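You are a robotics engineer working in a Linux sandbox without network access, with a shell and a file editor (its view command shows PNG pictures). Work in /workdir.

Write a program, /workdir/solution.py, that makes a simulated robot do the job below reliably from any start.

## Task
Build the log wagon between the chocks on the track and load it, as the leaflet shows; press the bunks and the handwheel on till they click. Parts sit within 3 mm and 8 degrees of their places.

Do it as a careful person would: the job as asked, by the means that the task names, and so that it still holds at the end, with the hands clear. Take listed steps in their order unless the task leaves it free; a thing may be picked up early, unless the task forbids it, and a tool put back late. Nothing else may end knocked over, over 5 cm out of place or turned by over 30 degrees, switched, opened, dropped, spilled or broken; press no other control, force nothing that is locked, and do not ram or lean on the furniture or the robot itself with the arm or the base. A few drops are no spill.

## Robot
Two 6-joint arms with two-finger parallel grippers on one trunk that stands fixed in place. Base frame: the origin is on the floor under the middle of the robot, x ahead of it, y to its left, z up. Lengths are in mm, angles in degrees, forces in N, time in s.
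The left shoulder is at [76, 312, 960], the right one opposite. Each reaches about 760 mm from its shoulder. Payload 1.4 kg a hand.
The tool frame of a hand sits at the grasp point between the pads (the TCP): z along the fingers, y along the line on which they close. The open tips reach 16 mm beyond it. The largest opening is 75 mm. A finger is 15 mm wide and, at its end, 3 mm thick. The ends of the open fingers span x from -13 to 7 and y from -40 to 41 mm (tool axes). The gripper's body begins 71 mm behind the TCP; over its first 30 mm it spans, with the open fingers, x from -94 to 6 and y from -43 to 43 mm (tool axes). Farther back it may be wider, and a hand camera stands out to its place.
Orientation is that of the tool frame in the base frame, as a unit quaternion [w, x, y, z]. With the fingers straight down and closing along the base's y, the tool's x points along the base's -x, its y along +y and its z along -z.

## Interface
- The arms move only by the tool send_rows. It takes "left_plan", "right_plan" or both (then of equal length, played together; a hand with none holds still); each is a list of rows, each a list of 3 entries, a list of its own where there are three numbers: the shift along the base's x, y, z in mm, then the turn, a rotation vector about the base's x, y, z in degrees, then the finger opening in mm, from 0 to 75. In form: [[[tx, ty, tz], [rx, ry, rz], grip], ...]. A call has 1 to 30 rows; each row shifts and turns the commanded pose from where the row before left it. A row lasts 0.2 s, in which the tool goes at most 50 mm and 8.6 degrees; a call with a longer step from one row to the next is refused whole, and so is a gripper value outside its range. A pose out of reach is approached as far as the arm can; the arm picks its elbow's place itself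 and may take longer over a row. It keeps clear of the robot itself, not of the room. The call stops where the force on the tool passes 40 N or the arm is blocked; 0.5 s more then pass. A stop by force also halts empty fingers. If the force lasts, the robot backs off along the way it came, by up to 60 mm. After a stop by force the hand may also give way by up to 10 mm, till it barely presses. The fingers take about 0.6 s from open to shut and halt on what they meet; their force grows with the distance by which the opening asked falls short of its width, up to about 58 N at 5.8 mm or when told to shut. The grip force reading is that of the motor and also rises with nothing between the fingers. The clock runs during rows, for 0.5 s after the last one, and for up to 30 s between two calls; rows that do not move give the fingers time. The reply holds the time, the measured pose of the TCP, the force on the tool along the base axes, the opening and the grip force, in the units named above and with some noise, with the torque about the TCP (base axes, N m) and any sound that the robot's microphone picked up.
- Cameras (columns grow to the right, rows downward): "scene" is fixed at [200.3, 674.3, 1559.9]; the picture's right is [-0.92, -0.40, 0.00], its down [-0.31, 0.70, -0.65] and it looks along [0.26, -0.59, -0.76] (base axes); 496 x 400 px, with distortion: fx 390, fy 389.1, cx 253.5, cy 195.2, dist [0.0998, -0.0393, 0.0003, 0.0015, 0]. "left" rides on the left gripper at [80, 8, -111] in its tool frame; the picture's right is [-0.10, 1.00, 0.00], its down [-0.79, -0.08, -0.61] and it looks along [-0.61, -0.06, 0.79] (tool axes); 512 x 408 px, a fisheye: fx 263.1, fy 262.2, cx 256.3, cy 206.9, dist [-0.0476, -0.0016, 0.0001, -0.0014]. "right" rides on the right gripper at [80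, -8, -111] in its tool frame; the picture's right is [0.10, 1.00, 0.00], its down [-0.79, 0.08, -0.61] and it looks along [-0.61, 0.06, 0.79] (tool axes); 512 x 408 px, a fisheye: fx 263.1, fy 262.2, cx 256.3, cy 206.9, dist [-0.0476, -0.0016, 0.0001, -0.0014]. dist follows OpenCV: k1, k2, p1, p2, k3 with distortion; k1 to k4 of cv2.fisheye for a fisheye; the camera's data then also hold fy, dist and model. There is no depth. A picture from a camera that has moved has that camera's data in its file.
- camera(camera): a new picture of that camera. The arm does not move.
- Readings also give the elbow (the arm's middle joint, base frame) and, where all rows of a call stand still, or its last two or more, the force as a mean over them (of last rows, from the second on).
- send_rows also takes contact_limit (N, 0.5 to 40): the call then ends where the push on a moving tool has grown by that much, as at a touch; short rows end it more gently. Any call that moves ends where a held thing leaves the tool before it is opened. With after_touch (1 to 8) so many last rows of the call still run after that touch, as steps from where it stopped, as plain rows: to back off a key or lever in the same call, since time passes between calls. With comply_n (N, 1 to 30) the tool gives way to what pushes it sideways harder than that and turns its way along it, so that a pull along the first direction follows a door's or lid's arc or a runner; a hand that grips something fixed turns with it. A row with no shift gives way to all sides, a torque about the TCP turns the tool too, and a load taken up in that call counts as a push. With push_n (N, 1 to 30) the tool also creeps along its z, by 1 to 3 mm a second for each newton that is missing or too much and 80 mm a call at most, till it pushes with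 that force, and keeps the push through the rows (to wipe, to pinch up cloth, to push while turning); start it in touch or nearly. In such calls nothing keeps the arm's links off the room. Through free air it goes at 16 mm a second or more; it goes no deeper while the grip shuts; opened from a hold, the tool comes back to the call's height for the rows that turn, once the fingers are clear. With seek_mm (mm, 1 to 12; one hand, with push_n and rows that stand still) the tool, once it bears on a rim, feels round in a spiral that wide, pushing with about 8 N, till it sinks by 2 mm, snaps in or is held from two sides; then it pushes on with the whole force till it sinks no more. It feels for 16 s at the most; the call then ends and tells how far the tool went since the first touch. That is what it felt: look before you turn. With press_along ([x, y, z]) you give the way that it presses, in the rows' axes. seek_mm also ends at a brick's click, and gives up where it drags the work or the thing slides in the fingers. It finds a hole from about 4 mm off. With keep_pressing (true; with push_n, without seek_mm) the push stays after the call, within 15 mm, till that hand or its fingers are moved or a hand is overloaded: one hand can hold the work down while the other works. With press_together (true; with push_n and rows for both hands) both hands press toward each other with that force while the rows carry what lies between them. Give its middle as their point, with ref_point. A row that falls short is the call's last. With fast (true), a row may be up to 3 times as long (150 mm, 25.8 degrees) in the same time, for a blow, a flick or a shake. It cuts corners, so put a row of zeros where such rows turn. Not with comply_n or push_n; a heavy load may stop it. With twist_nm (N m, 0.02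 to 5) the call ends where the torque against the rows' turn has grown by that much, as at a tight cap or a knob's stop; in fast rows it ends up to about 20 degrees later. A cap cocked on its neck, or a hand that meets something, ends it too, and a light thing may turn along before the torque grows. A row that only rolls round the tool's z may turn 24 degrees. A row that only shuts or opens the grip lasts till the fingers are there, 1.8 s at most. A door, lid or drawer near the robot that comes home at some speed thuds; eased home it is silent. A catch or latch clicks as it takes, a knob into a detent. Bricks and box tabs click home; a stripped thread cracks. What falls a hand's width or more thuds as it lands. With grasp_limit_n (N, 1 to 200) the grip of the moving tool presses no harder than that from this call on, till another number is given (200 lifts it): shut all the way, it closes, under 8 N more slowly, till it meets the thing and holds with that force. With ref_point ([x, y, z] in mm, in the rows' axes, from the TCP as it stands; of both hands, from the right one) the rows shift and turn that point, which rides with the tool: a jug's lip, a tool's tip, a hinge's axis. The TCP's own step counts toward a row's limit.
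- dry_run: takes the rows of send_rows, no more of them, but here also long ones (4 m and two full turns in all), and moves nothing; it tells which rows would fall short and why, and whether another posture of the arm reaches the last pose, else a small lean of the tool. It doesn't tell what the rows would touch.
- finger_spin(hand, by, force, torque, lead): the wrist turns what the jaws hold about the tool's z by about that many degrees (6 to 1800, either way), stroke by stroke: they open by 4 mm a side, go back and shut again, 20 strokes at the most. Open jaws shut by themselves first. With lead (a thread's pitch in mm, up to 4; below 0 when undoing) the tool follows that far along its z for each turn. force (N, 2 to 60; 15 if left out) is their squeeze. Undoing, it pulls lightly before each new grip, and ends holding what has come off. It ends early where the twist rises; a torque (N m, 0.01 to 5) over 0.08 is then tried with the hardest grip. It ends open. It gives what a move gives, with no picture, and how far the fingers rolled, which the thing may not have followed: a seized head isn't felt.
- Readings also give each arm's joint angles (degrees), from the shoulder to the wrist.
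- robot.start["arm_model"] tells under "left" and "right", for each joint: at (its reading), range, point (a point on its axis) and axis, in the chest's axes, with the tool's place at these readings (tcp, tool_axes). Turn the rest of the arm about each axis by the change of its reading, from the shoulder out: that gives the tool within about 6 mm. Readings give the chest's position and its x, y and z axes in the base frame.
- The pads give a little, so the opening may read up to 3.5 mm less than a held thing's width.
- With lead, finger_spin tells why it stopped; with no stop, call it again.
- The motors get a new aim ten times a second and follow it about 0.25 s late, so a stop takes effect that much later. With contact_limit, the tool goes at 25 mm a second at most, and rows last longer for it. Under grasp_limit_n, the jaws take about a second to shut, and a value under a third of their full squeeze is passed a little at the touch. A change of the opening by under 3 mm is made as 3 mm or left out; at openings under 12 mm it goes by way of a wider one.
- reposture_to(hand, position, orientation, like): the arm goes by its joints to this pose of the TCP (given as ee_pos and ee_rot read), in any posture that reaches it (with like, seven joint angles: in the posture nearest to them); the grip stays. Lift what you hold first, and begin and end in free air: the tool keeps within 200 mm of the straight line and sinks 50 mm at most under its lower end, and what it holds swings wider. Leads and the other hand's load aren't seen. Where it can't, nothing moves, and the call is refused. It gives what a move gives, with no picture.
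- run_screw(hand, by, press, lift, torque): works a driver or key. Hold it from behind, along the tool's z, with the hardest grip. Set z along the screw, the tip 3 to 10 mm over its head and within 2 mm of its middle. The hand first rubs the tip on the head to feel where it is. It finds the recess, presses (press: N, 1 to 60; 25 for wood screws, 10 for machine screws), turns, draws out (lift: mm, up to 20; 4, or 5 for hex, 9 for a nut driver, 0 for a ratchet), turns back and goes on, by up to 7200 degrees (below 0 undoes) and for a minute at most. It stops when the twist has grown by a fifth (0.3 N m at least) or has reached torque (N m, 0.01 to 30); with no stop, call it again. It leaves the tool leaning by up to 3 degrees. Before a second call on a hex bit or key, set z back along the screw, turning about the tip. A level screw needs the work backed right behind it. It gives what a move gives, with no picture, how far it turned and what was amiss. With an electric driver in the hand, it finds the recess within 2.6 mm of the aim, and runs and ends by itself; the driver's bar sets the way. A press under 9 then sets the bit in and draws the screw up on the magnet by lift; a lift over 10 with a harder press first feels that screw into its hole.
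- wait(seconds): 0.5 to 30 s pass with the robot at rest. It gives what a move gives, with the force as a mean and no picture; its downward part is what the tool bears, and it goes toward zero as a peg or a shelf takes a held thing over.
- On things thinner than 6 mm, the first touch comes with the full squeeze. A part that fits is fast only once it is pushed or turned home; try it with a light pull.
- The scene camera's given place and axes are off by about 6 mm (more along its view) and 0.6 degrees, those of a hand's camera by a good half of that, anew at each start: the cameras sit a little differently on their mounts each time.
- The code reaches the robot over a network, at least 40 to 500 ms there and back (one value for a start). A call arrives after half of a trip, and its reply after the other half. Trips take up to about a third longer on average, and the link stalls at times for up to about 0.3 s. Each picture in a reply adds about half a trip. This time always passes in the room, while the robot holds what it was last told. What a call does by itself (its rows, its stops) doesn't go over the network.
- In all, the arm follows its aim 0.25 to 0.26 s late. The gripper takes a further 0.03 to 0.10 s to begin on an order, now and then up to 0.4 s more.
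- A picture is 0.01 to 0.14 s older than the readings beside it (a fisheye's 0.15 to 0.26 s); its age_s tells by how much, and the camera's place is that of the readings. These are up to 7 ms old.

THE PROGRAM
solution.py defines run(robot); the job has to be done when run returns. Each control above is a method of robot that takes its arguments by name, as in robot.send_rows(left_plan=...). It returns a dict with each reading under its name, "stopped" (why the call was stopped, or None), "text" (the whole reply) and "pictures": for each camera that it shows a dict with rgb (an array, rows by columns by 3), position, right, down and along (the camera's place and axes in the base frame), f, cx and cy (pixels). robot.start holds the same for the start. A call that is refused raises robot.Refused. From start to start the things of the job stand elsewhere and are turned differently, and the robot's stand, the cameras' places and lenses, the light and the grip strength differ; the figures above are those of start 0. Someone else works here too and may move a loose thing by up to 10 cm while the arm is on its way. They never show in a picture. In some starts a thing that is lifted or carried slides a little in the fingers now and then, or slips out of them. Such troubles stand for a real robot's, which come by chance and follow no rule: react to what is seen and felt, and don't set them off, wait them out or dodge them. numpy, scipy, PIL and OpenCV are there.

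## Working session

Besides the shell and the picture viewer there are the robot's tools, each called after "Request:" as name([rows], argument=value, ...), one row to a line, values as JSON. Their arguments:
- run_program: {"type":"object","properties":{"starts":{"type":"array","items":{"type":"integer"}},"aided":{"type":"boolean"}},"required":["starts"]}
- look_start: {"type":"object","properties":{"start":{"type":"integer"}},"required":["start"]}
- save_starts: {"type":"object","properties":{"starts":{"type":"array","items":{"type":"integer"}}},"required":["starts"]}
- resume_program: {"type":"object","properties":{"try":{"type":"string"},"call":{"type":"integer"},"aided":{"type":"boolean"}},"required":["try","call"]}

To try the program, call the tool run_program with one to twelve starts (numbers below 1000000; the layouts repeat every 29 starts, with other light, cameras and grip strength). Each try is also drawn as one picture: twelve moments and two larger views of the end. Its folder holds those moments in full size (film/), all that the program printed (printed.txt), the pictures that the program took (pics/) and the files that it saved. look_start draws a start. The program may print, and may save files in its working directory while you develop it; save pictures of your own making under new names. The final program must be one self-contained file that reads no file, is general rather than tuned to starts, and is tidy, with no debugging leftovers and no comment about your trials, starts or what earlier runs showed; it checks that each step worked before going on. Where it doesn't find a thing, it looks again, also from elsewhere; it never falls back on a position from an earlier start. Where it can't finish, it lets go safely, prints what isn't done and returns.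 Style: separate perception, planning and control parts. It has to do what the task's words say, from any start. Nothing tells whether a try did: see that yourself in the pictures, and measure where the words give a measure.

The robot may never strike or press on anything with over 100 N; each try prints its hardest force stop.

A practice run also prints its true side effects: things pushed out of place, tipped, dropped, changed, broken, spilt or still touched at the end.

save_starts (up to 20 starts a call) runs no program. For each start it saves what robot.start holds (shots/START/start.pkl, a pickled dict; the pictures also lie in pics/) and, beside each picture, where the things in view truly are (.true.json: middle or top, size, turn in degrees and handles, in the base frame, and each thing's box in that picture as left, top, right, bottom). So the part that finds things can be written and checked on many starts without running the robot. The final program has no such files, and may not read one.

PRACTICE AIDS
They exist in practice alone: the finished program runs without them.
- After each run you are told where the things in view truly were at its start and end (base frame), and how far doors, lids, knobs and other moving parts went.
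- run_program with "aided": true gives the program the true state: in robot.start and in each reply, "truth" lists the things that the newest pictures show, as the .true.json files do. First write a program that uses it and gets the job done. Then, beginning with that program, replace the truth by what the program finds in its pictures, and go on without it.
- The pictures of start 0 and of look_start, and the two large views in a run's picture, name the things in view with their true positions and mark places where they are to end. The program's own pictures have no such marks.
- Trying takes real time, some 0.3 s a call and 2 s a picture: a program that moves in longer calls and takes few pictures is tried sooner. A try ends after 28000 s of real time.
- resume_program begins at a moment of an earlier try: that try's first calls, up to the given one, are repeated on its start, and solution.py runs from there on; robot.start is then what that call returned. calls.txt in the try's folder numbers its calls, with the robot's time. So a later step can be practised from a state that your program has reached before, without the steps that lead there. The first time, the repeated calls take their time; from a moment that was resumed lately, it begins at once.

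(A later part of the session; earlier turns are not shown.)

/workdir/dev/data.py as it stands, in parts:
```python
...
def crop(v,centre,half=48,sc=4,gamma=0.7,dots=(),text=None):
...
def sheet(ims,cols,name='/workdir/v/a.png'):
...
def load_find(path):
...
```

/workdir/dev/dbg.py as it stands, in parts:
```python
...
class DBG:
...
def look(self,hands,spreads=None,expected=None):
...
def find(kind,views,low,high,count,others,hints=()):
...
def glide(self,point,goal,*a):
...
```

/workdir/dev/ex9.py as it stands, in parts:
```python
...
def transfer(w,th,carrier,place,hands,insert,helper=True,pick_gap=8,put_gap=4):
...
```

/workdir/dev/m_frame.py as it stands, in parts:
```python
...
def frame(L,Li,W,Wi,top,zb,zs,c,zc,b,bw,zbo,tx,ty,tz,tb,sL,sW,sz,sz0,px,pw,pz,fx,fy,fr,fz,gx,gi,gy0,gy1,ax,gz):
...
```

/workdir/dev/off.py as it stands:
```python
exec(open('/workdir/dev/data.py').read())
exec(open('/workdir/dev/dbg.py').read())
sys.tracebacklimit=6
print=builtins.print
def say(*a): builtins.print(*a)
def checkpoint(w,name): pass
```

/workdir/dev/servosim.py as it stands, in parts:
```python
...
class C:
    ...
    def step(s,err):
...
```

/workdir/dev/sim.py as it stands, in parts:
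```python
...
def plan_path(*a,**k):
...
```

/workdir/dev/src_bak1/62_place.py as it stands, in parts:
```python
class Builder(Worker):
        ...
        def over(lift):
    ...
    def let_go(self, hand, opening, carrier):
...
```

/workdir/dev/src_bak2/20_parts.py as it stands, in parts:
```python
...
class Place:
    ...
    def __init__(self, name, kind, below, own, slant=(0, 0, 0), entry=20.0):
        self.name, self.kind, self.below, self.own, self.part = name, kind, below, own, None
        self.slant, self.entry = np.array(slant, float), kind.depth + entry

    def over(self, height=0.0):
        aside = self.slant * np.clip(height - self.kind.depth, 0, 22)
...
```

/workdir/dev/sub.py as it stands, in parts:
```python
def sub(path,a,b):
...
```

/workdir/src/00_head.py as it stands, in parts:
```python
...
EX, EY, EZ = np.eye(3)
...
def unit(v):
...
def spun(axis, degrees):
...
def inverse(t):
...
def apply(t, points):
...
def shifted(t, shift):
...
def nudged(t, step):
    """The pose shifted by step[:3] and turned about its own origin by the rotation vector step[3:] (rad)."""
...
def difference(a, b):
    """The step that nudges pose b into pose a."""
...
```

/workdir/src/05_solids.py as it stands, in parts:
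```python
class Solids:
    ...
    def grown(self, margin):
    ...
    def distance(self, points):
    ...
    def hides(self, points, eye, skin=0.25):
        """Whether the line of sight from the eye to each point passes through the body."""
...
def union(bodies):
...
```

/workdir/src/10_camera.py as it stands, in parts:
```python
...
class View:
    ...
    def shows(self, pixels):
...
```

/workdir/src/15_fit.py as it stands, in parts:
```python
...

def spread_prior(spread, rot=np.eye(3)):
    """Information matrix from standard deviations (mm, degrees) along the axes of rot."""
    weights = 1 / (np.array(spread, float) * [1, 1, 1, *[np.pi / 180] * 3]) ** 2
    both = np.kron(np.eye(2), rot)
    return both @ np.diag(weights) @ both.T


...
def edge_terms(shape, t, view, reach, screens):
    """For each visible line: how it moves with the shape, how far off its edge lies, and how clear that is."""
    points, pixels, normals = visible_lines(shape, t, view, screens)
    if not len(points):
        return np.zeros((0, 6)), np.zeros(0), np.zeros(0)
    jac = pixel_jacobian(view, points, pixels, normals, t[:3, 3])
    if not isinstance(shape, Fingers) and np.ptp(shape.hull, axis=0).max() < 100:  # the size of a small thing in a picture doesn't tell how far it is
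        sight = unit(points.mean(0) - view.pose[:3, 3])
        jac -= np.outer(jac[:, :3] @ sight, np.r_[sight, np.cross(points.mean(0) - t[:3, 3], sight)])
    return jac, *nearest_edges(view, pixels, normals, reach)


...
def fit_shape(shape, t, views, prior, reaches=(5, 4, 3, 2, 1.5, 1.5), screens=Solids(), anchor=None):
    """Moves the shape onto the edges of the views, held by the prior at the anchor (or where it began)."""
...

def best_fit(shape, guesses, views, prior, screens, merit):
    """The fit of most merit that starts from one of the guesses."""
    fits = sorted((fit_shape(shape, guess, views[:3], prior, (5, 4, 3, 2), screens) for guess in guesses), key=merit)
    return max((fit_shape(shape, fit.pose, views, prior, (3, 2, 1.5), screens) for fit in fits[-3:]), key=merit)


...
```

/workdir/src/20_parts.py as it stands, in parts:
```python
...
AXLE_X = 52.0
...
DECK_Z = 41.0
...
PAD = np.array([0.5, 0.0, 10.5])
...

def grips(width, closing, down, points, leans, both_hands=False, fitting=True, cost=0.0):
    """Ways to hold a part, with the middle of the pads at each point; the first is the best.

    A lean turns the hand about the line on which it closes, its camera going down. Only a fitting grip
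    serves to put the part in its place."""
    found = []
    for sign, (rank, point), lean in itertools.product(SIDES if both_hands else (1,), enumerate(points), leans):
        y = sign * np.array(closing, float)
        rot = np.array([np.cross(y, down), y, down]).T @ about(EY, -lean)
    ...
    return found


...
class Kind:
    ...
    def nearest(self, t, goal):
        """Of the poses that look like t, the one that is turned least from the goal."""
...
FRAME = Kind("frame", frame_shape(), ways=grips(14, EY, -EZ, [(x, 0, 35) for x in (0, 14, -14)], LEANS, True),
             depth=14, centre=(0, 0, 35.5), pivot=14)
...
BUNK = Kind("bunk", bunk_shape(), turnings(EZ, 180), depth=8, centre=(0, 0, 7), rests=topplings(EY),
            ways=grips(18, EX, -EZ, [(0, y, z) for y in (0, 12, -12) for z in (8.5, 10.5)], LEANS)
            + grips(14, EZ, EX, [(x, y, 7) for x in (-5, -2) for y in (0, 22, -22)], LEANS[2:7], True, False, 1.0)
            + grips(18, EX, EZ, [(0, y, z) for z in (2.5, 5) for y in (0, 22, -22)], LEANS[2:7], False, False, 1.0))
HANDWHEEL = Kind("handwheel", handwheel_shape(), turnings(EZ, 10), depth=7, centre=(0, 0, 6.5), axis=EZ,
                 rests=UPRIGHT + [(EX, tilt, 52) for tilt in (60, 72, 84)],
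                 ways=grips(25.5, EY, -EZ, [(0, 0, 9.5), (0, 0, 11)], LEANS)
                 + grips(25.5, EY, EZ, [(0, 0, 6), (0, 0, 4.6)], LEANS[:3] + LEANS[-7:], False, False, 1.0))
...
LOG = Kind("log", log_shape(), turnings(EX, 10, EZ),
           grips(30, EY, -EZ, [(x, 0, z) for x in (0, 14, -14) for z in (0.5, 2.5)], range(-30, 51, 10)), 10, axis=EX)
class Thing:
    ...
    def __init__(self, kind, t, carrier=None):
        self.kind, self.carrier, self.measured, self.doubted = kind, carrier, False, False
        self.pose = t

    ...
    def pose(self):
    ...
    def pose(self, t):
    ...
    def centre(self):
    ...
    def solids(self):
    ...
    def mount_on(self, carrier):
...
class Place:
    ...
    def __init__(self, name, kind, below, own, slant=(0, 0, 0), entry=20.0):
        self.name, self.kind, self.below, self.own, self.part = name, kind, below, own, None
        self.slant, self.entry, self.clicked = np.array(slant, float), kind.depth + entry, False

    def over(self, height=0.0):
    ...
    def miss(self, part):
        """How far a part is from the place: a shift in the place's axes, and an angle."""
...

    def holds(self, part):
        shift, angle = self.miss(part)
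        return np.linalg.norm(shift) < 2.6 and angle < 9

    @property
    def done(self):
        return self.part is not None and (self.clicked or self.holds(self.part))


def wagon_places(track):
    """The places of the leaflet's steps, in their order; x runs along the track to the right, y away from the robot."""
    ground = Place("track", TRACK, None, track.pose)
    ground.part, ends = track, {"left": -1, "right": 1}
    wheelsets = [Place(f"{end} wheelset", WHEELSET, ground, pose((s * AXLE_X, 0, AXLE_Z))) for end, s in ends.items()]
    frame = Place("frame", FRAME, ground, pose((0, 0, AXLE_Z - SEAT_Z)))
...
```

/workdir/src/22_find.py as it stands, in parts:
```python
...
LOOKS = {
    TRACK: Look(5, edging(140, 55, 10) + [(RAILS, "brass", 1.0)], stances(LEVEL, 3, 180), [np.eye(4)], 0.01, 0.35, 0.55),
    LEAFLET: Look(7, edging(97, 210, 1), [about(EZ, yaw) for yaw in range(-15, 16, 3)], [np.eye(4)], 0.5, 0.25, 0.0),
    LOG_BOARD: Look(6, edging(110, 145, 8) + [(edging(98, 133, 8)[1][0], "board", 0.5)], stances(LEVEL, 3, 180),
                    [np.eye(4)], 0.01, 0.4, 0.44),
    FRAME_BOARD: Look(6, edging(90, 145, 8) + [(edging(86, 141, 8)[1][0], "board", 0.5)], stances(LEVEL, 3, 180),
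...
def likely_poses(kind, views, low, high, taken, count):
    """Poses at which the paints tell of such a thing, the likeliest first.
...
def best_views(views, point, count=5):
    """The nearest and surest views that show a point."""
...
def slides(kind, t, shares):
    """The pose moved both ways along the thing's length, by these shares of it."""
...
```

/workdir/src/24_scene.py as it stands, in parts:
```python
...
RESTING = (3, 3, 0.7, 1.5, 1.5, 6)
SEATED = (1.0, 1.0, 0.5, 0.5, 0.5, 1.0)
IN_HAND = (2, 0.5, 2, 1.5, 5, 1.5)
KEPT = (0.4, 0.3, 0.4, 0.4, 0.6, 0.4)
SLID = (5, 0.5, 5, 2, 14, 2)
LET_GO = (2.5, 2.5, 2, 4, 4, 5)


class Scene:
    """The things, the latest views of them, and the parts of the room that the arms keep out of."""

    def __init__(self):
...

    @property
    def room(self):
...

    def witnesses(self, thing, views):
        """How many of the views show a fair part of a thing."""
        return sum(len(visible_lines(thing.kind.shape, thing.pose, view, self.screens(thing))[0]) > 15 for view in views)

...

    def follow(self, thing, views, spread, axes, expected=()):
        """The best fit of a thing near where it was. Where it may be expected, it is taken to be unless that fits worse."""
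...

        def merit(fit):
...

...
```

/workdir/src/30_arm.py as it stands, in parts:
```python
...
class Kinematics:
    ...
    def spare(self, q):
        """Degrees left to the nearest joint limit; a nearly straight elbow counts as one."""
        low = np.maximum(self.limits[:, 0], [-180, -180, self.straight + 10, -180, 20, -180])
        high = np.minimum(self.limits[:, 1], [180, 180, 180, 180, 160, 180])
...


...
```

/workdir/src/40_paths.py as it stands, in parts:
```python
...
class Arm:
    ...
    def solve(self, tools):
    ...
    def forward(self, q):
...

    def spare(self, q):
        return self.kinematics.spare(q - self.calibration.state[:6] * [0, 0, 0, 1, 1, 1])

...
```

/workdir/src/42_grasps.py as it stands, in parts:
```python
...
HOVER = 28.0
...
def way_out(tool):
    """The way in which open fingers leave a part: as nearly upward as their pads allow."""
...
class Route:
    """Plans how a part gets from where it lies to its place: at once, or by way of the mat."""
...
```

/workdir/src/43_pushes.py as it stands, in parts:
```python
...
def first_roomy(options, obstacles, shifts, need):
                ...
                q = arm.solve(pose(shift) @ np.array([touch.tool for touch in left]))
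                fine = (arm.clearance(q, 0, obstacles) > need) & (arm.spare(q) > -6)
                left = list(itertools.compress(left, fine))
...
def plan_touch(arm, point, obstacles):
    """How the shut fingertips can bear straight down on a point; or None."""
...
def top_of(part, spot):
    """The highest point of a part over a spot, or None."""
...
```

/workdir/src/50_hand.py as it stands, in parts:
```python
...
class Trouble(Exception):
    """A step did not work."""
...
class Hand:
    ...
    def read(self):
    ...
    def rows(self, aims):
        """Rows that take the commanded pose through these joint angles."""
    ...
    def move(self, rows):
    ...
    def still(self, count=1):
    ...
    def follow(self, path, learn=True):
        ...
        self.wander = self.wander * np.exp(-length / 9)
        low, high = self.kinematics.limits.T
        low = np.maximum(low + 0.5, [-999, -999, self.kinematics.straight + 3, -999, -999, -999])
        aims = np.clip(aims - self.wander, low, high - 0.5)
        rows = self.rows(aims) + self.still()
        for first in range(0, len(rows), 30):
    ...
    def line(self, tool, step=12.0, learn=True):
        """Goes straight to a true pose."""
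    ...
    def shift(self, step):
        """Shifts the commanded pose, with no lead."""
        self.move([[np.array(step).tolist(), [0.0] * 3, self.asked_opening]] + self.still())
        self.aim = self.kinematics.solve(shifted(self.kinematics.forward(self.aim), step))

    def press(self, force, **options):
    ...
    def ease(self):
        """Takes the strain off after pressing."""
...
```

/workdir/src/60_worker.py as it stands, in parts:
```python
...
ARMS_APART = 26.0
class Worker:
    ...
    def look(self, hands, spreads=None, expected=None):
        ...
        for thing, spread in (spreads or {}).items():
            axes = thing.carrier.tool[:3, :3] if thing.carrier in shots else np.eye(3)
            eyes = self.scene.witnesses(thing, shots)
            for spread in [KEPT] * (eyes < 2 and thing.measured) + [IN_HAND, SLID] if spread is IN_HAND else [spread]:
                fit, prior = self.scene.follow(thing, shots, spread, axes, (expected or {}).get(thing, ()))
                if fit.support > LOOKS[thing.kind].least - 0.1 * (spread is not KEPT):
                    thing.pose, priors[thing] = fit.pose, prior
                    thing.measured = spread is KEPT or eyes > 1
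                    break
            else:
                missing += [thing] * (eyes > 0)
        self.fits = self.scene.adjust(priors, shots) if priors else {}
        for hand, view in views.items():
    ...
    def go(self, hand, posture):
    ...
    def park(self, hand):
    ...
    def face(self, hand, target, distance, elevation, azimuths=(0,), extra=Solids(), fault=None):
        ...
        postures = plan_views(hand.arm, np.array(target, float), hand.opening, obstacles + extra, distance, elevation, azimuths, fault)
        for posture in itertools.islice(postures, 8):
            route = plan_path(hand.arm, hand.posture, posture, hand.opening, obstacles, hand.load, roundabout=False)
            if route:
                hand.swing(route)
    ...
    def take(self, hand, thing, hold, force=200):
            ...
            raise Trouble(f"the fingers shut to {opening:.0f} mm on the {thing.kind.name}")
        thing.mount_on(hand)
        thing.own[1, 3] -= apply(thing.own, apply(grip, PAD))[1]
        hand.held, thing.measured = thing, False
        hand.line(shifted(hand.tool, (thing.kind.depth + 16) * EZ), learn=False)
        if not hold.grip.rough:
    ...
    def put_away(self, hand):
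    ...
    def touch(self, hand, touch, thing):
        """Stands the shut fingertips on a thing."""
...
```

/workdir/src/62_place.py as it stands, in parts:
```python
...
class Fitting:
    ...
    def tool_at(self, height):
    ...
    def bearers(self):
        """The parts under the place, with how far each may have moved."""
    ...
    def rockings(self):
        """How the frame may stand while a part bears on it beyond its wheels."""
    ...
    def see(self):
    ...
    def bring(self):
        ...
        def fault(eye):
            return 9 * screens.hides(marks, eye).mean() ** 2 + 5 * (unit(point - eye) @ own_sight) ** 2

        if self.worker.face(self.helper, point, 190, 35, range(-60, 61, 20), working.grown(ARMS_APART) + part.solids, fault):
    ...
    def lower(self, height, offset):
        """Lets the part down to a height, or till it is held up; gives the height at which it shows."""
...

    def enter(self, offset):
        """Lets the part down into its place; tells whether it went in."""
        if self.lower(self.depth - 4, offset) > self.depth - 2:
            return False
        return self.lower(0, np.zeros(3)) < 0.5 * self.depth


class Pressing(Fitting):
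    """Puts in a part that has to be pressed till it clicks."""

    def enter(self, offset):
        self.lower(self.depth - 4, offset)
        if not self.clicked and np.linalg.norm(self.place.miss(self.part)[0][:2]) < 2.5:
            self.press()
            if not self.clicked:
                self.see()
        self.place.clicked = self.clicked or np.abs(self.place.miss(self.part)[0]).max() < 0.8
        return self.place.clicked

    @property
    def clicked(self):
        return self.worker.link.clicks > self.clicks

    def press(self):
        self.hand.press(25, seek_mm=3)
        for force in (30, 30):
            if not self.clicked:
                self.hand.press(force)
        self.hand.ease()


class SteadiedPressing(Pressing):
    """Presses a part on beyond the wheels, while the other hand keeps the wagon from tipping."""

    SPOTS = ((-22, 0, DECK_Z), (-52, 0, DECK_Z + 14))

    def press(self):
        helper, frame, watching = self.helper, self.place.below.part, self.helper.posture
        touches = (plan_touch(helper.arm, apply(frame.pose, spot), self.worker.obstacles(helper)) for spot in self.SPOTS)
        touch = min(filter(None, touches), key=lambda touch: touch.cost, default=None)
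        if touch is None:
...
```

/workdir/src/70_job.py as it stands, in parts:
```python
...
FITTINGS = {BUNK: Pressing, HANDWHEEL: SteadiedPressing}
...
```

```bash
cd /workdir; cat > /tmp/e1.py <<'E'
exec(open('/workdir/dev/sub.py').read())
# P1
sub('30_arm','self.straight + 10, -180, 20','self.straight + 26, -180, 20')
sub('30_arm','''    def spare(self, q):
        """Degrees left to the nearest joint limit; a nearly straight elbow counts as one."""''','''    def within(self, q):
        """The angles, kept inside the joints' limits and away from a straight elbow, where the arm is unsteady."""
        low, high = self.limits.T
        return np.clip(q, np.maximum(low + 0.5, [-999, -999, self.straight + 19, -999, -999, -999]), high - 0.5)

    def spare(self, q):
        """Degrees left to the nearest joint limit; a nearly straight elbow counts as one."""''')
sub('50_hand','''        low, high = self.kinematics.limits.T
        low = np.maximum(low + 0.5, [-999, -999, self.kinematics.straight + 3, -999, -999, -999])
        aims = np.clip(aims - self.wander, low, high - 0.5)
''','''        aims = self.kinematics.within(aims - self.wander)
''')
sub('50_hand','''        self.move([[np.array(step).tolist(), [0.0] * 3, self.asked_opening]] + self.still())
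        self.aim = self.kinematics.solve(shifted(self.kinematics.forward(self.aim), step))
''','''        aim = self.kinematics.within(self.kinematics.solve(shifted(self.kinematics.forward(self.aim), step)))
        self.move(self.rows([aim]) + self.still())
        self.aim = aim
''')
sub('43_pushes','(arm.spare(q) > -6)','(arm.spare(q) > -4)')
# P2
sub('15_fit','''    if not isinstance(shape, Fingers) and np.ptp(shape.hull, axis=0).max() < 100:  # the size of a small thing in a picture doesn't tell how far it is
''','''    if not isinstance(shape, Fingers) and np.ptp(shape.hull, axis=0).max() < 160:
        # The size of a small thing in a picture is too unsure to tell how far it is.
''')
sub('15_fit','''def spread_prior(spread, rot=np.eye(3)):
    """Information matrix from standard deviations (mm, degrees) along the axes of rot."""
    weights = 1 / (np.array(spread, float) * [1, 1, 1, *[np.pi / 180] * 3]) ** 2
    both = np.kron(np.eye(2), rot)
    return both @ np.diag(weights) @ both.T
''','''def spread_prior(spread, about_pose=np.eye(4)):
    """Information matrix from standard deviations (mm, degrees) along and about the axes of a pose."""
    weights = 1 / (np.array(spread, float) * [1, 1, 1, *[np.pi / 180] * 3]) ** 2
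    lever = np.eye(6)
    lever[:3, 3:] = np.cross(about_pose[:3, 3], np.eye(3))
    local = np.kron(np.eye(2), about_pose[:3, :3].T) @ lever
    return local.T @ np.diag(weights) @ local
''')
sub('15_fit','''def best_fit(shape, guesses, views, prior, screens, merit):
    """The fit of most merit that starts from one of the guesses."""
    fits = sorted((fit_shape(shape, guess, views[:3], prior, (5, 4, 3, 2), screens) for guess in guesses), key=merit)
    return max((fit_shape(shape, fit.pose, views, prior, (3, 2, 1.5), screens) for fit in fits[-3:]), key=merit)
''','''def best_fit(shape, guesses, views, prior, screens, merit, anchor=None):
    """The fit of most merit that starts from one of the guesses."""
    fits = sorted((fit_shape(shape, guess, views[:3], prior, (5, 4, 3, 2), screens, anchor) for guess in guesses), key=merit)
    return max((fit_shape(shape, fit.pose, views, prior, (3, 2, 1.5), screens, anchor) for fit in fits[-3:]), key=merit)
''')
sub('24_scene','''IN_HAND = (2, 0.5, 2, 1.5, 5, 1.5)
KEPT = (0.4, 0.3, 0.4, 0.4, 0.6, 0.4)
SLID = (5, 0.5, 5, 2, 14, 2)
''','''GRASPED = (0.8, 0.8, 0.4, 1.5, 1.0, 3)
IN_HAND = (0.25, 0.4, 0.7, 1.0, 0.8, 1.0)
SLID = (1.5, 0.5, 5, 2, 10, 2)
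''')
s=open('src/24_scene.py').read()
s=s[:s.index('    def follow(self')]+'''    def follow(self, thing, views, spread, expected=()):
        """The best fit of a thing near where it was, and the prior that holds it there.

        Where it may be expected, it is taken to be unless that fits worse."""
        if spread is IN_HAND:
            return self.follow_held(thing, views)
        prior, screens, first = spread_prior(spread), self.screens(thing), thing.pose
        loose = np.array(spread) * [1, 1, 1, *[np.pi / 180] * 3] * (np.array(spread) >= [2, 2, 2, 4, 4, 4])
        guesses = [first, *slides(thing.kind, first, (0.1, 0.2, 0.35) if thing.kind is LOG and loose.any() else ())]
        guesses += [nudged(first, size * step) for step in np.diag(loose) if step.any() for size in (-2.5, -1, 1, 2.5)]
        fit = best_fit(thing.kind.shape, guesses, views, prior, screens, staying(first, prior), first)
        if len(expected) and (loose.any() or fit.support < 0.75):
            other = best_fit(thing.kind.shape, expected, views, spread_prior(SEATED), screens, lambda fit: fit.support)
            if other.support > fit.support - 0.08 * loose.any():
                return other, spread_prior(SEATED)
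        return fit, prior

    def follow_held(self, thing, views):
        """As follow. A thing is taken to keep its place in the fingers unless it fits clearly better slid or swung."""
        tool, first, screens = thing.carrier.tool, thing.pose, self.screens(thing)
        closing, up, pad = tool[:3, 1], way_out(tool), pose(apply(tool, PAD))
        grip = pose(pad[:3, 3] - first[:3, 3], np.array([np.cross(closing, up), closing, up]).T)
        firm, loose = spread_prior(IN_HAND, grip), spread_prior(SLID, grip)
        kept = fit_shape(thing.kind.shape, first, views, firm, screens=screens)
        if kept.support > 0.8:
            return kept, firm
        swung = [pad @ spun(closing, angle) @ inverse(pad) @ first for angle in (0, -5, 5, -12, 12, -25, 25)]
        guesses = [shifted(t, -drop * up) for t in swung for drop in (0, 4, 9)]
        guesses += [shifted(first, grip[:3, :3] @ step) for step in ((-3, 0, 0), (3, 0, 0), (0, 0, 3), (0, 0, 7))]
        slid = best_fit(thing.kind.shape, guesses, views, loose, screens, staying(first, loose), first)
        return (slid, firm) if slid.support > kept.support + 0.07 else (kept, firm)
'''
s=s.replace('''

class Scene:''','''

def staying(first, prior):
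    """A merit for fits that slightly favours those near a first pose."""
    return lambda fit: fit.support - min(0.002 * difference(fit.pose, first) @ prior @ difference(fit.pose, first), 0.05)


class Scene:''')
open('src/24_scene.py','w').write(s)
sub('60_worker','''            axes = thing.carrier.tool[:3, :3] if thing.carrier in shots else np.eye(3)
            eyes = self.scene.witnesses(thing, shots)
            for spread in [KEPT] * (eyes < 2 and thing.measured) + [IN_HAND, SLID] if spread is IN_HAND else [spread]:
                fit, prior = self.scene.follow(thing, shots, spread, axes, (expected or {}).get(thing, ()))
                if fit.support > LOOKS[thing.kind].least - 0.1 * (spread is not KEPT):
                    thing.pose, priors[thing] = fit.pose, prior
                    thing.measured = spread is KEPT or eyes > 1
                    break
            else:
                missing += [thing] * (eyes > 0)
''','''            fit, prior = self.scene.follow(thing, shots, spread, (expected or {}).get(thing, ()))
            if fit.support > LOOKS[thing.kind].least - 0.1:
                thing.pose, priors[thing] = fit.pose, prior
            elif self.scene.shows(thing, shots):
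                missing.append(thing)
''')
sub('24_scene','''    def witnesses(self, thing, views):
        """How many of the views show a fair part of a thing."""
        return sum(len''','''    def shows(self, thing, views):
        """Whether one of the views shows a fair part of a thing."""
        return any(len''')
sub('20_parts','self.kind, self.carrier, self.measured, self.doubted = kind, carrier, False, False','self.kind, self.carrier, self.doubted = kind, carrier, False')
sub('60_worker','''        thing.mount_on(hand)
        thing.own[1, 3] -= apply(thing.own, apply(grip, PAD))[1]
        hand.held, thing.measured = thing, False
''','''        aside = apply(inverse(hand.tool) @ tool_at(0), PAD)[1]
        thing.pose = shifted(thing.pose, -aside * hand.tool[:3, 1])
        if not hold.grip.rough:
            self.look([hand], {thing: GRASPED})
        thing.mount_on(hand)
        hand.held = thing
''')
# P3
sub('62_place','''            return 9 * screens.hides(marks, eye).mean() ** 2 + 5 * (unit(point - eye) @ own_sight) ** 2
''','''            shown, apart = 1 - screens.hides(marks, eye).mean(), 1 - (unit(point - eye) @ own_sight) ** 2
            return -3 * np.log(max(shown * apart, 0.01))
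''')
sub('60_worker','''        for posture in itertools.islice(postures, 8):
            route = plan_path(hand.arm, hand.posture, posture, hand.opening, obstacles, hand.load, roundabout=False)
''','''        postures = list(itertools.islice(postures, 8))
        for k, posture in enumerate(postures + postures[:2]):
            route = plan_path(hand.arm, hand.posture, posture, hand.opening, obstacles, roundabout=k >= len(postures))
''')
E
python3 /tmp/e1.py; cat dev/sub.py; grep -n "def way_out" -A4 src/*; cat src/10_camera.py | sed -n 95,176p
```

```text
def sub(path,a,b):
    path='/workdir/src/'+path if '/' not in path else path
    s=open(path).read(); assert s.count(a)==1,(path,s.count(a),a); open(path,'w').write(s.replace(a,b))
src/42_grasps.py:12:def way_out(tool):
src/42_grasps.py-13-    """The way in which open fingers leave a part: as nearly upward as their pads allow."""
src/42_grasps.py-14-    return unit(EZ - tool[:3, 1] * tool[2, 1])
src/42_grasps.py-15-
src/42_grasps.py-16-
        return None
    light = np.log(view.rgb.astype(np.float32) @ np.float32([0.45, 0.35, 0.2]) + 6)
    smooth = cv2.GaussianBlur(light, (0, 0), 1.1)
    gx, gy = (cv2.Sobel(smooth, cv2.CV_32F, *d, ksize=1) / 2 for d in ((1, 0), (0, 1)))
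    xx, yy = (cv2.Sobel(smooth, cv2.CV_32F, *d, ksize=1) for d in ((2, 0), (0, 2)))
    xy = cv2.Sobel(gx, cv2.CV_32F, 0, 1, ksize=1) / 2
    tensor = [cv2.GaussianBlur(a * inner, (0, 0), 3.0) for a in (gx * gx, gx * gy, gy * gy)]
    across = 0.5 * np.arctan2(2 * tensor[1], tensor[0] - tensor[2])
    clean = np.hypot(2 * tensor[1], tensor[0] - tensor[2]) / (tensor[0] + tensor[2] + 1e-12)
    c, s = np.cos(across), np.sin(across)
    bend = -(xx * c * c + 2 * xy * c * s + yy * s * s)
    offset = (gx * c + gy * s) / np.maximum(bend, 1e-6)
    noise = 1.48 * np.median(np.abs(bend[inner]))
    v, u = np.nonzero(inner & (bend > 2.5 * noise) & (np.abs(offset) < 0.6) & (clean > 0.45))
    if len(u) < 80:
        return None
    normal = np.c_[c[v, u], s[v, u]]
    pixels = np.c_[u, v] + normal * offset[v, u, None]
    rays = view.lens.rays(pixels)
    along = view.lens.rays(pixels + normal[:, ::-1] * [-1, 1]) - rays
    return rays, unit(along), np.minimum(bend[v, u] / (5 * noise), 1.0) * clean[v, u]


def level_by_lines(marks, rot):
    """The camera's turn that makes the marks run along the mat's two axes."""
    rays, along, weight = marks
    planes = np.cross(rays, along)
    for width in (0.2, 0.12, 0.08, 0.05, 0.04, 0.03):
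        n, r = planes @ rot.T, rays @ rot.T
        lever = np.sqrt(1.001 - r[:, :2] ** 2)
        axis = np.argmin(np.abs(n[:, :2]) / lever, 1)
        rows = np.arange(len(n))
        error = n[rows, axis] / lever[rows, axis]
        jac = np.cross(n, np.eye(3)[axis]) / lever[rows, axis, None]
        w = weight * (r[:, 2] < -0.25) / (1 + (error / width) ** 2) ** 2
        rot = turn(-np.linalg.solve(jac.T @ (jac * w[:, None]) + 0.5 * np.eye(3), jac.T @ (w * error))) @ rot
    return rot


def fit_grid(marks, camera, origin, widths, expected, prior):
    """Fits the camera's pose so that the marks fall on the grid's lines.

    Gives the pose, the information that the marks add and the share of the marks that agree."""
    rays, along, weight = marks
    rows = np.arange(len(rays))
    for width in widths:
        r = rays @ camera[:3, :3].T
        n = np.cross(r, along @ camera[:3, :3].T)
        runs = np.argmin(np.abs(n[:, :2]) / np.sqrt(1.001 - r[:, :2] ** 2), 1)
        reach = (MAT_Z - camera[2, 3]) / np.minimum(r[:, 2], -0.05)
        level = (camera[:3, 3] + r * reach[:, None])[rows, 1 - runs] - origin[1 - runs]
        slope = np.eye(3)[1 - runs] - EZ * (r[rows, 1 - runs] / np.minimum(r[:, 2], -0.05))[:, None]
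        per_pixel = np.linalg.norm(slope, axis=1) * reach / 260
        error = wrapped(level, GRID) / per_pixel
        jac = np.c_[slope, np.cross(r * reach[:, None], slope)] / per_pixel[:, None]
        usable = weight * (per_pixel < 4.0) * (r[:, 2] < -0.2)
        w = usable * np.clip(1 - (error / (3 * width)) ** 2, 0, 1) ** 2
        information = jac.T @ (jac * w[:, None])
        pull = prior @ difference(camera, expected)
        camera = nudged(camera, -np.linalg.solve(information + prior, jac.T @ (w * error) + pull))
    return camera, information, (usable * (np.abs(error) < 0.8)).sum() / (usable.sum() + 20)


def search_grid(marks, camera, origin):
    """A first guess of the camera's place over the grid, and of the grid's origin if that is not known."""
    rays, along, weight = marks
    r = rays @ camera[:3, :3].T
    n = np.cross(r, along @ camera[:3, :3].T)
    runs = np.argmin(np.abs(n[:, :2]) / np.sqrt(1.001 - r[:, :2] ** 2), 1)
    flat = r[:, :2] / -np.minimum(r[:, 2], -0.05)[:, None]
    weight = weight / (1 + (flat ** 2).sum(1)) ** 1.5
    heights = camera[2, 3] - MAT_Z + np.arange(-22, 22.1, 1.0)
    waves = np.stack([np.exp(2j * np.pi / GRID * np.outer(heights, flat[runs != k, k])) @ weight[runs != k]
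                      for k in (0, 1)], 1)
    best = np.argmax(np.abs(waves).sum(1))
    line = camera[:2, 3] + np.angle(waves[best]) * GRID / (2 * np.pi)
    if origin is None:
        origin = line
    shift = np.r_[wrapped(origin - line, GRID), MAT_Z + heights[best] - camera[2, 3]]
    return shifted(camera, shift), origin

Traceback (most recent call last):
  File "/tmp/e1.py", line 3, in <module>
    sub('30_arm','self.straight + 10, -180, 20','self.straight + 26, -180, 20')
    ~~~^^^^^^^^^^^^^^^^^^^^^^^^^^^^^^^^^^^^^^^^^^^^^^^^^^^^^^^^^^^^^^^^^^^^^^^^
  File "<string>", line 3, in sub
FileNotFoundError: [Errno 2] No such file or directory: '/workdir/src/30_arm'
```

```bash
cd /workdir; cat > dev/sub.py <<'E'
def sub(path,a,b):
    path='/workdir/src/'+path.replace('.py','')+'.py' if '/' not in path else path
    s=open(path).read(); assert s.count(a)==1,(path,s.count(a),a); open(path,'w').write(s.replace(a,b))
E
python3 /tmp/e1.py && cat > /tmp/e2.py <<'E'
exec(open('/workdir/dev/sub.py').read())
w='''def way_out(tool):
    """The way in which open fingers leave a part: as nearly upward as their pads allow."""
    return unit(EZ - tool[:3, 1] * tool[2, 1])


'''
sub('42_grasps',w,'')
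sub('20_parts','def grips(width,',w+'def grips(width,')
# places
sub('20_parts','''        self.slant, self.entry, self.clicked = np.array(slant, float), kind.depth + entry, False
''','''        self.slant, self.entry = np.array(slant, float), kind.depth + entry
        self.snaps, self.clicked = kind in (BUNK, HANDWHEEL), False
''')
sub('20_parts','''    def holds(self, part):
        shift, angle = self.miss(part)
        return np.linalg.norm(shift) < 2.6 and angle < 9

    @property
    def done(self):
        return self.part is not None and (self.clicked or self.holds(self.part))
''','''    def holds(self, part):
        """Whether a part is in the place; one that snaps in may still have to be pressed home."""
        shift, angle = self.miss(part)
        shift[2] -= np.clip(shift[2], 0, self.snaps * (self.kind.depth - 4.5))
        return np.linalg.norm(shift) < 3.1 and angle < 10

    @property
    def filled(self):
        return self.part is not None and (self.clicked or self.holds(self.part))

    @property
    def done(self):
        return self.clicked if self.snaps else self.filled
''')
s=open('src/62_place.py').read()
s=s[:s.index('    def enter(self, offset):')]+'''    def enter(self, offset):
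        """Lets the part down into its place, all but the last bit, which it falls; tells whether it went in."""
        if self.lower(self.depth - 3.5, offset) > self.depth - 1.8:
            return False
        return self.lower(2, np.zeros(3)) < self.depth - 2.8


class Laying(Fitting):
    """Puts in a log, which nothing but the hand brings to its place lengthwise."""

    def enter(self, offset):
        if not super().enter(offset):
            return False
        for _ in range(3):
            if abs(self.place.miss(self.part)[0][0]) < 1.0:
                break
            self.hand.line(self.tool_at(8), 3)
            self.lower(2, np.zeros(3))
        return True


class Pressing(Fitting):
    """Puts in a part and presses it on without letting go."""

    def enter(self, offset):
        self.lower(self.depth - 4, offset)
        if not self.clicked and np.linalg.norm(self.place.miss(self.part)[0][:2]) < 2.5:
            self.hand.press(25, seek_mm=3)
            self.hand.press_till(lambda: self.clicked)
            if not self.clicked:
                self.see()
        return self.clicked or self.place.holds(self.part)


class Snapping:
    """Presses a part home with the shut fingertips, while the other hand keeps the wagon from tipping."""

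    STEADY_SPOTS = ((22, 0, DECK_Z), (52, 0, DECK_Z + 14))

    def __init__(self, worker, place):
        self.worker, self.scene, self.place, self.frame = worker, worker.scene, place, place.below.part
        self.end = np.sign(place.own[0, 3])
        self.hand = worker.right if self.end > 0 else worker.left
        self.helper = worker.other(self.hand)

    def plan(self):
        """Where the pressing and the steadying fingertips stand."""
        part, arm, obstacles = self.place.part, self.hand.arm, self.scene.room + self.scene.solids()
        press = plan_touch(arm, apply(part.pose, (0, 0, part.kind.shape.hull[:, 2].max())), obstacles)
        if press is None:
            raise Trouble(f"the fingertips can't reach the {self.place.name}")
        obstacles += union(arm.solids(arm.solve(shifted(press.tool, height * EZ)), 0) for height in (0, HOVER)).grown(ARMS_APART)
        spots = apply(self.frame.pose, np.array(self.STEADY_SPOTS) * [-self.end, 1, 1])
        options = (plan_touch(self.helper.arm, top_of(self.scene.solids(), spot), obstacles) for spot in spots)
        steady = min(filter(None, options), key=lambda touch: touch.cost, default=None)
        if steady is None:
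            raise Trouble("the other hand can't hold the wagon down")
        return press, steady

    def run(self):
        worker, link, part = self.worker, self.worker.link, self.place.part
        press, steady = self.plan()
        clicks = link.clicks
        worker.park(self.helper)
        worker.approach(self.hand, press, part, SEATED)
        worker.approach(self.helper, steady, self.frame, SEATED)()
        try:
            self.helper.press(25, keep_pressing=True)
            worker.approach(self.hand, press, part, SEATED)()
            self.hand.press_till(lambda: link.clicks > clicks)
        finally:
            self.helper.ease()
            self.place.clicked = link.clicks > clicks
'''
open('src/62_place.py','w').write(s)
E
echo
```

```text
(no output)
```

```bash
cd /workdir; python3 - <<'E'
s=open('/tmp/e2.py').read()
s=s[:s.index("class Pressing(Fitting):")]+r'''class Pressing(Fitting):
    """Puts in a part and presses it on before it lets go."""

    def enter(self, offset):
        self.lower(self.depth - 4, offset)
        if not self.clicked and np.linalg.norm(self.place.miss(self.part)[0][:2]) < 2.5:
            self.hand.press(25, seek_mm=3)
            self.hand.press_till_click(self.clicks)
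            if not self.clicked:
                self.see()
        return self.clicked or self.place.holds(self.part)


class Snapping:
    """Presses a part home with the shut fingertips, while the other hand keeps the wagon from tipping."""

    def __init__(self, worker, place):
        self.worker, self.place, self.part, self.frame = worker, place, place.part, place.below.part
        self.hand = worker.right if place.own[0, 3] > 0 else worker.left
        self.helper = worker.other(self.hand)

    def run(self):
        worker, hand, helper, clicks = self.worker, self.hand, self.helper, self.worker.link.clicks
        touches = plan_snapping(hand.arm, helper.arm, self.place, worker.scene)
        if touches is None:
            raise Trouble(f"the hands have no room to press the {self.place.name} on")
        worker.park(helper)
        worker.touch(hand, touches[0], self.part)
        worker.touch(helper, touches[1], self.frame)
        try:
            helper.press(25, keep_pressing=True)
            hand.press_till_click(clicks)
            hand.rise(HOVER)
        finally:
            self.place.clicked = worker.link.clicks > clicks
            helper.ease()
            helper.rise(HOVER)
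        worker.see([hand, helper], {self.part: SEATED if self.place.clicked else LET_GO, self.frame: SEATED})
        self.place.clicked |= np.abs(self.place.miss(self.part)[0]).max() < 0.6
        if not self.place.clicked:
            raise Trouble(f"the {self.place.name} did not click")
@@@
open('src/62_place.py','w').write(s)
sub('62_place',@@@        self.place.part = self.part
        self.worker.let_go(self.hand, self.hold.opening, self.place.below.part)
        self.worker.see(self.eyes, {self.part: LET_GO} | self.bearers(), {self.part: [self.place.kind.nearest(self.place.over(), self.part.pose)]} | self.rockings())
@@@,@@@        self.place.part, self.place.clicked = self.part, self.place.snaps and self.clicked
        self.worker.let_go(self.hand, self.hold.opening, self.place.below.part)
        seated = self.place.kind.nearest(self.place.over(), self.part.pose)
        self.worker.see(self.eyes, {self.part: LET_GO} | self.bearers(), {self.part: [seated]} | self.rockings())

    @property
    def clicked(self):
        return self.worker.link.clicks > self.clicks
@@@)
sub('43_pushes',@@@def top_of(part, spot):
    """The highest point of a part over a spot, or None."""
    points = np.array([(*spot, z) for z in part.centre[2] + np.arange(45, -10, -0.5)])
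    return next(iter(points[part.solids.distance(points) < 0]), None)
@@@,@@@def top_of(solids, point):
    """The highest point of the solids over a point, or None."""
    points = point + np.outer(np.arange(45, -10, -0.5), EZ)
    return next(iter(points[solids.distance(points) < 0]), None)


def plan_snapping(arm, other, place, scene):
    """How one arm's fingertips bear on the part in a place, and the other's on the wagon's other half; or None."""
    solids, end = scene.solids(), np.sign(place.own[0, 3])
    press = plan_touch(arm, top_of(place.part.solids, place.part.centre), scene.room + solids)
    if press is None:
        return None
    pressing = union(arm.solids(arm.solve(shifted(press.tool, height * EZ)), 0) for height in (0, HOVER))
    spots = apply(place.below.part.pose, [(-end * x, 0, DECK_Z) for x in (22, AXLE_X)])
    options = (plan_touch(other, top_of(solids, spot), scene.room + solids + pressing.grown(ARMS_APART)) for spot in spots)
    steady = min(filter(None, options), key=lambda touch: touch.cost, default=None)
    return steady and (press, steady)
@@@)
sub('43_pushes','top_of(part, (part.centre - behind * unit(shift))[:2])','top_of(part.solids, part.centre - behind * unit(shift))')
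sub('60_worker',@@@ARMS_APART = 26.0


@@@,'')
sub('40_paths',@@@PARKED = np.array@@@,@@@ARMS_APART = 26.0
PARKED = np.array@@@)
sub('50_hand',@@@    def wipe(self@@@,@@@    def press_till_click(self, clicks):
        """Presses up to three times, till more clicks than these have been heard."""
        for _ in range(3):
            if self.link.clicks == clicks:
                self.press(30)
        self.ease()

    def wipe(self@@@)
sub('50_hand',@@@    def shift(self, step):@@@,@@@    def rise(self, height):
        """Goes up from what it has touched: straight up, but for open fingers, which slide out along their pads."""
        self.line(shifted(self.tool, height * (way_out(self.tool) if self.asked_opening else EZ)), 6, learn=False)

    def shift(self, step):@@@)
sub('60_worker',@@@        hand.line(shifted(hand.tool, way_out(hand.tool) * HOVER), 6, learn=False)
@@@,@@@        hand.rise(HOVER)
@@@)
sub('60_worker','hand.line(shifted(hand.tool, HOVER * (EZ if hand.held else way_out(hand.tool))), 6, learn=False)','hand.rise(HOVER)')
sub('60_worker','hand.line(shifted(hand.tool, 24 * EZ), 6, learn=False)','hand.rise(24)')
sub('60_worker','hand.line(shifted(hand.tool, (thing.kind.depth + 16) * EZ), learn=False)','hand.rise(thing.kind.depth + 16)')
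sub('60_worker',@@@        self.see([hand], {thing: SEATED if thing.kind is FRAME else RESTING})
        hand.line(tool_at(7), 3)
        self.look([hand])
        hand.line(tool_at(1), 2)
@@@,@@@        self.see([hand], {thing: spread})
        hand.line(tool_at(7), 3)
        self.look([hand], {thing: spread})
        hand.glide(touch.tip, apply(tool_at(1), touch.tip), 1.3)
@@@)
sub('60_worker',@@@        point = apply(inverse(thing.pose) @ touch.tool, touch.tip)
@@@,@@@        point, spread = apply(inverse(thing.pose) @ touch.tool, touch.tip), SEATED if thing.carrier else RESTING
@@@)
sub('70_job','{BUNK: Pressing, HANDWHEEL: SteadiedPressing}','{BUNK: Pressing, LOG: Laying}')
sub('70_job','place.part is thing and place.done for','place.part is thing and place.filled for')
sub('70_job','if place.below.part and not place.done and place.kind not in FITTINGS else ()','if place.below.part and not place.filled else ()')
sub('70_job',@@@        fitters = [self.right.arm] if place.kind is HANDWHEEL else arms
@@@,'')
sub('70_job','Route(arms, fitters, part','Route(arms, arms, part')
sub('70_job',@@@            return self.put_away(hand)
@@@,@@@            part = hand.held
            self.put_away(hand)
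            part.doubted = True
            return
        if place.filled:
            return Snapping(self, place).run()
@@@)
sub('70_job','if transfer.stage or place.done:','if transfer.stage or place.filled:')
'''
open('/tmp/e2.py','w').write(s.replace('@@@',"'''"))
E
python3 /tmp/e2.py; cat dev/mk.sh; sed -n 1,30p dev/data.py | cut -c1-160
```

```text
#!/bin/bash
cd /workdir; python - "$@" <<'P'
import glob,sys
parts=[open(f).read().strip('\n') for f in sorted(glob.glob('src/*.py'))+sys.argv[1:]]
open('solution.py','w').write('\n\n\n'.join(parts)+'\n')
P
python -m py_compile solution.py && wc -l solution.py
exec(open('/workdir/dev/load.py').read())
def load_views(path):
    D=pickle.load(open(path,'rb')); V=[]; lens={}
    for i,d in enumerate(D['views']):
        if d['side'] not in lens: lens[d['side']]=Lens(d['picture'])
        v=View(d['picture'],lens[d['side']],d['opening']); v.pose,v.covariance,v.share,v.mount=d['pose'],d['cov'],d['share'],d['mount']; v.side=d['side']; v.tag
    return D,V
def upright(v,scale=1.0,gamma=0.8,text=None,dots=()):
    im=v.rgb[:,:,::-1]; im=(255*(im/255.)**gamma).astype(np.uint8)
    im=cv2.resize(cv2.rotate(im,cv2.ROTATE_180),None,fx=scale,fy=scale,interpolation=cv2.INTER_AREA if scale<1 else cv2.INTER_CUBIC)
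    for px,col in dots:
        for q in ([511,407]-px+.5)*scale-.5: cv2.circle(im,tuple(np.round(q*16).astype(int)),12,col,-1,cv2.LINE_AA,4)
    cv2.putText(im,str(v.i) if text is None else text,(5,18),0,0.6,(0,255,255),2); return im
def crop(v,centre,half=48,sc=4,gamma=0.7,dots=(),text=None):
    u=np.round(v.project(centre)).astype(int)
    im=cv2.warpAffine(v.rgb[:,:,::-1],np.array([[-sc,0,sc*(u[0]+half)],[0,-sc,sc*(u[1]+half)]],float),(2*half*sc,2*half*sc),flags=cv2.INTER_CUBIC)
    im=(255*(im/255.)**gamma).astype(np.uint8)
    for px,col in dots:
        for q in (u+half-px)*sc: cv2.circle(im,tuple(np.round(q*16).astype(int)),14,col,-1,cv2.LINE_AA,4)
    cv2.putText(im,str(v.i) if text is None else text,(5,18),0,0.55,(0,255,255),2); return im
def sheet(ims,cols,name='/workdir/v/a.png'):
    ims=list(ims)
    while len(ims)%cols: ims.append(ims[0]*0)
    cv2.imwrite(name,np.vstack([np.hstack(ims[i:i+cols]) for i in range(0,len(ims),cols)]))
KINDS={'wheelset':WHEELSET,'wagon frame':FRAME,'knuckle coupler':COUPLER,'stake':STAKE,'log':LOG,'log bunk':BUNK,'brake handwheel':HANDWHEEL,'chocked track':TRA
def offset(D): return np.r_[wrapped(D['origin']-[-8.5,-5],50),0]
def truth_things(D):
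    out=[]
    for t in D['truth']:
        k=KINDS.get(t['name'])
```

```bash
cd /workdir; sed -n 6,40p dev/off.py | cut -c1-220; for s in 0 2 9 10 26; do echo "== $s: $(ls runs/040_start$s/f | tr '\n' ' ' | sed 's/.pkl//g' | cut -c150-900)"; done
```

```text
def checkpoint(w,name): pass
== 0:  437_coupler 446_coupler 456_coupler 473_coupler 482_coupler 499_coupler 512_coupler 520_coupler 534_coupler 551_coupler 559_coupler 575_coupler 592_coupler 601_coupler 611_coupler 623_coupler 640_coupler 649_coupler 666_coupler 679_coupler 687_coupler 701_coupler 718_coupler 726_coupler 742_coupler 761_coupler 769_coupler 785_coupler 794_coupler 802_coupler 812_coupler 829_coupler 838_coupler 855_coupler 868_coupler 876_coupler 
== 2: dwheel 1127_handwheel 1164_handwheel 1192_handwheel 306_coupler 710_frame 
== 9: 038_frame 1046_frame 1067_frame 1088_frame 1096_frame 1111_frame 1129_frame 1138_frame 1160_frame 1174_frame 1182_frame 1196_frame 1213_frame 1221_frame 1239_frame 1260_frame 1268_frame 1290_frame 1340_frame 1348_frame 1360_frame 1378_frame 1386_frame 1420_frame 1428_frame 1440_frame 1450_frame 1458_frame 1472_frame 1485_frame 1493_frame 1507_frame 1524_frame 1532_frame 1548_frame 1566_frame 1576_frame 1594_frame 1612_frame 1621_frame 1634_frame 1644_frame 1652_frame 1666_frame 1679_frame 1687_frame 1701_frame 1718_frame 1726_frame 1742_frame 1760_frame 1769_frame 1788_frame 1806_frame 1815_frame 1826_frame 1836_frame 1845_frame 1860_frame 1873_frame 1881_frame 1895_frame 1912_frame 1920_frame 1936_frame 1954_frame 1963_frame 1982_frame 2000
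== 10: 025_frame 1035_frame 1052_frame 1061_frame 1078_frame 1091_frame 1097_frame 1111_frame 1128_frame 1138_frame 1156_frame 1173_frame 1181_frame 1197_frame 1206_frame 1214_frame 1224_frame 1241_frame 1250_frame 1267_frame 1280_frame 1286_frame 1300_frame 1317_frame 1327_frame 1345_frame 1362_frame 1370_frame 1386_frame 1396_frame 1404_frame 1414_frame 1431_frame 1440_frame 1457_frame 1470_frame 1476_frame 1490_frame 1507_frame 1517_frame 1535_frame 1552_frame 1560_frame 1576_frame 1587_frame 1595_frame 1605_frame 1622_frame 1631_frame 1648_frame 1661_frame 1667_frame 1681_frame 1698_frame 1708_frame 1724_frame 1741_frame 1749_frame 1765_frame 422_frame 430_frame 440_frame 458_frame 468_frame 486_frame 500_frame 506_frame 520_frame 537_frame 549
== 26: 
```

```bash
cd /workdir; cat dev/off.py dev/load.py | grep -v "^exec\|^sys\|^print" | cut -c1-250; grep -l "def wview" dev/*.py; grep -h -A9 "def wview" dev/*.py | cut -c1-260; grep -h -A6 "def load_find" dev/*.py | cut -c1-260
```

```text
def say(*a): builtins.print(*a)
def checkpoint(w,name): pass
import glob,pickle,json,time,sys,os
for _f in sorted(glob.glob('/workdir/src/*.py')): exec(compile(open(_f).read(),_f,'exec'))
np.set_printoptions(precision=2, suppress=True, linewidth=200)
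dev/data.py
def wview(run,n,lensrun=None):
    d=pickle.load(open('%s/w/%03d.pkl'%(run,n),'rb')); lr=lensrun or run
    if lr not in _LENS: P=pickle.load(open(lr+'/lens.pkl','rb')); _LENS[lr]={s:(P[s],Lens(P[s])) for s in('left','right')}
    p,lens=_LENS[lr][d['side']]; v=View(dict(p,rgb=d['rgb'] if 'rgb' in d else cv2.imread('%s/pics/%03d_%s.png'%(run,n,d['side']))[:,:,::-1]),lens,d['opening'])
    v.pose,v.covariance,v.share,v.mount,v.side,v.i=d['pose'],d['cov'],d['share'],d['mount'],d['side'],n; v.screens=Solids(*d['screens'])
    v.things=[Thing(NK[k],t) for k,t,h in d['things']]; v.held=[t for t,(k,_,h) in zip(v.things,d['things']) if h]
    return v
def load_find(path):
    d=pickle.load(open(path,'rb')); run=os.path.dirname(os.path.dirname(path))
    return d,NK[d['kind']],[wview(run,n) for n in d['views']],Solids(*d['others'])
def load_find(path):
    d=pickle.load(open(path,'rb')); run=os.path.dirname(os.path.dirname(path))
    return d,NK[d['kind']],[wview(run,n) for n in d['views']],Solids(*d['others'])
```

```bash
cd /workdir; cat > /tmp/f1.py <<'E'
exec(open('/workdir/dev/off.py').read())
DBG.keepfind=False
ims=[]
for path,c in (('runs/040_start0/f/446_coupler.pkl',(422,95,748)),('runs/040_start10/f/422_frame.pkl',None)):
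    d,k,V,o=load_find(path); print(path,d['low'],d['high'],len(V))
    if c is None: c=[t for t in V[0].things if t.kind is FRAME][0].centre
    for v in best_views(V,c,4): ims.append(crop(v,np.array(c,float),100 if k is FRAME else 50,1.5 if k is FRAME else 3))
    r=find(k,V,d['low'],d['high'],1,o)
    print([ (t[:3,3].round(),t[2,2].round(2)) for t in likely_poses(k,V,np.array(d['low']),np.array(d['high']),o,9)])
sheet(ims,4)
E
rm -f v/a.png; python3 /tmp/f1.py 2>&1 | tail -30 | cut -c1-700
```

```text
runs/040_start0/f/446_coupler.pkl (np.float64(334.0187787193388), np.float64(-29.326943614604104), 742.0) (np.float64(553.6295442337428), np.float64(220.6730563853959), 847.0) 10
     refine coupler [548.85  18.55 754.79] s0.37 p0.43 up 1.00 5 3.2s
     refine coupler [551.01 103.91 752.65] s0.43 p0.31 up 0.90 5 4.7s
     refine coupler [548.31  -9.51 755.4 ] s0.40 p0.38 up 1.00 5 3.2s
     refine coupler [545.96 142.09 762.73] s0.35 p0.35 up 0.94 5 3.4s
FIND coupler 1 10 views -> [] 8
[(array([545.,  46., 756.]), np.float64(1.0)), (array([545.,  19., 756.]), np.float64(1.0)), (array([542., 159., 758.]), np.float64(1.0)), (array([545.,  76., 756.]), np.float64(1.0)), (array([547.,  31., 756.]), np.float64(1.0)), (array([545., 131., 756.]), np.float64(1.0)), (array([545., 104., 756.]), np.float64(1.0)), (array([545.,  -9., 756.]), np.float64(1.0)), (array([545., 141., 756.]), np.float64(1.0))]
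runs/040_start10/f/422_frame.pkl (np.float64(451.25742983185376), np.float64(-32.335749440820365), 742.0) (np.float64(701.2574298318538), np.float64(217.66425055917964), 847.0) 3
Traceback (most recent call last):
  File "/tmp/f1.py", line 7, in <module>
    for v in best_views(V,c,4): ims.append(crop(v,np.array(c,float),100 if k is FRAME else 50,1.5 if k is FRAME else 3))
                                           ~~~~^^^^^^^^^^^^^^^^^^^^^^^^^^^^^^^^^^^^^^^^^^^^^^^^^^^^^^^^^^^^^^^^^^^^^^^^
  File "<string>", line 16, in crop
cv2.error: OpenCV(4.12.0) :-1: error: (-5:Bad argument) in function 'warpAffine'
> Overload resolution failed:
>  - Can't parse 'dsize'. Sequence item with index 0 has a wrong type
>  - Can't parse 'dsize'. Sequence item with index 0 has a wrong type
```

View /workdir/v/a.png

```text
The path /workdir/v/a.png does not exist. Please provide a valid path.
```

```bash
cd /workdir; sed -i 's/100 if k is FRAME else 50,1.5 if k is FRAME else 3/150 if k is FRAME else 50,1 if k is FRAME else 3/; s/print(\[ (t.*/pass/' /tmp/f1.py; python3 /tmp/f1.py 2>&1 | tail -9 | cut -c1-200
```

```text
runs/040_start0/f/446_coupler.pkl (np.float64(334.0187787193388), np.float64(-29.326943614604104), 742.0) (np.float64(553.6295442337428), np.float64(220.6730563853959), 847.0) 10
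     refine coupler [548.85  18.55 754.79] s0.37 p0.43 up 1.00 5 3.1s
     refine coupler [551.01 103.91 752.65] s0.43 p0.31 up 0.90 5 4.2s
     refine coupler [548.31  -9.51 755.4 ] s0.40 p0.38 up 1.00 5 3.1s
     refine coupler [545.96 142.09 762.73] s0.35 p0.35 up 0.94 5 3.2s
FIND coupler 1 10 views -> [] 8
runs/040_start10/f/422_frame.pkl (np.float64(451.25742983185376), np.float64(-32.335749440820365), 742.0) (np.float64(701.2574298318538), np.float64(217.66425055917964), 847.0) 3
FIND frame 1 3 views -> [] 8
```

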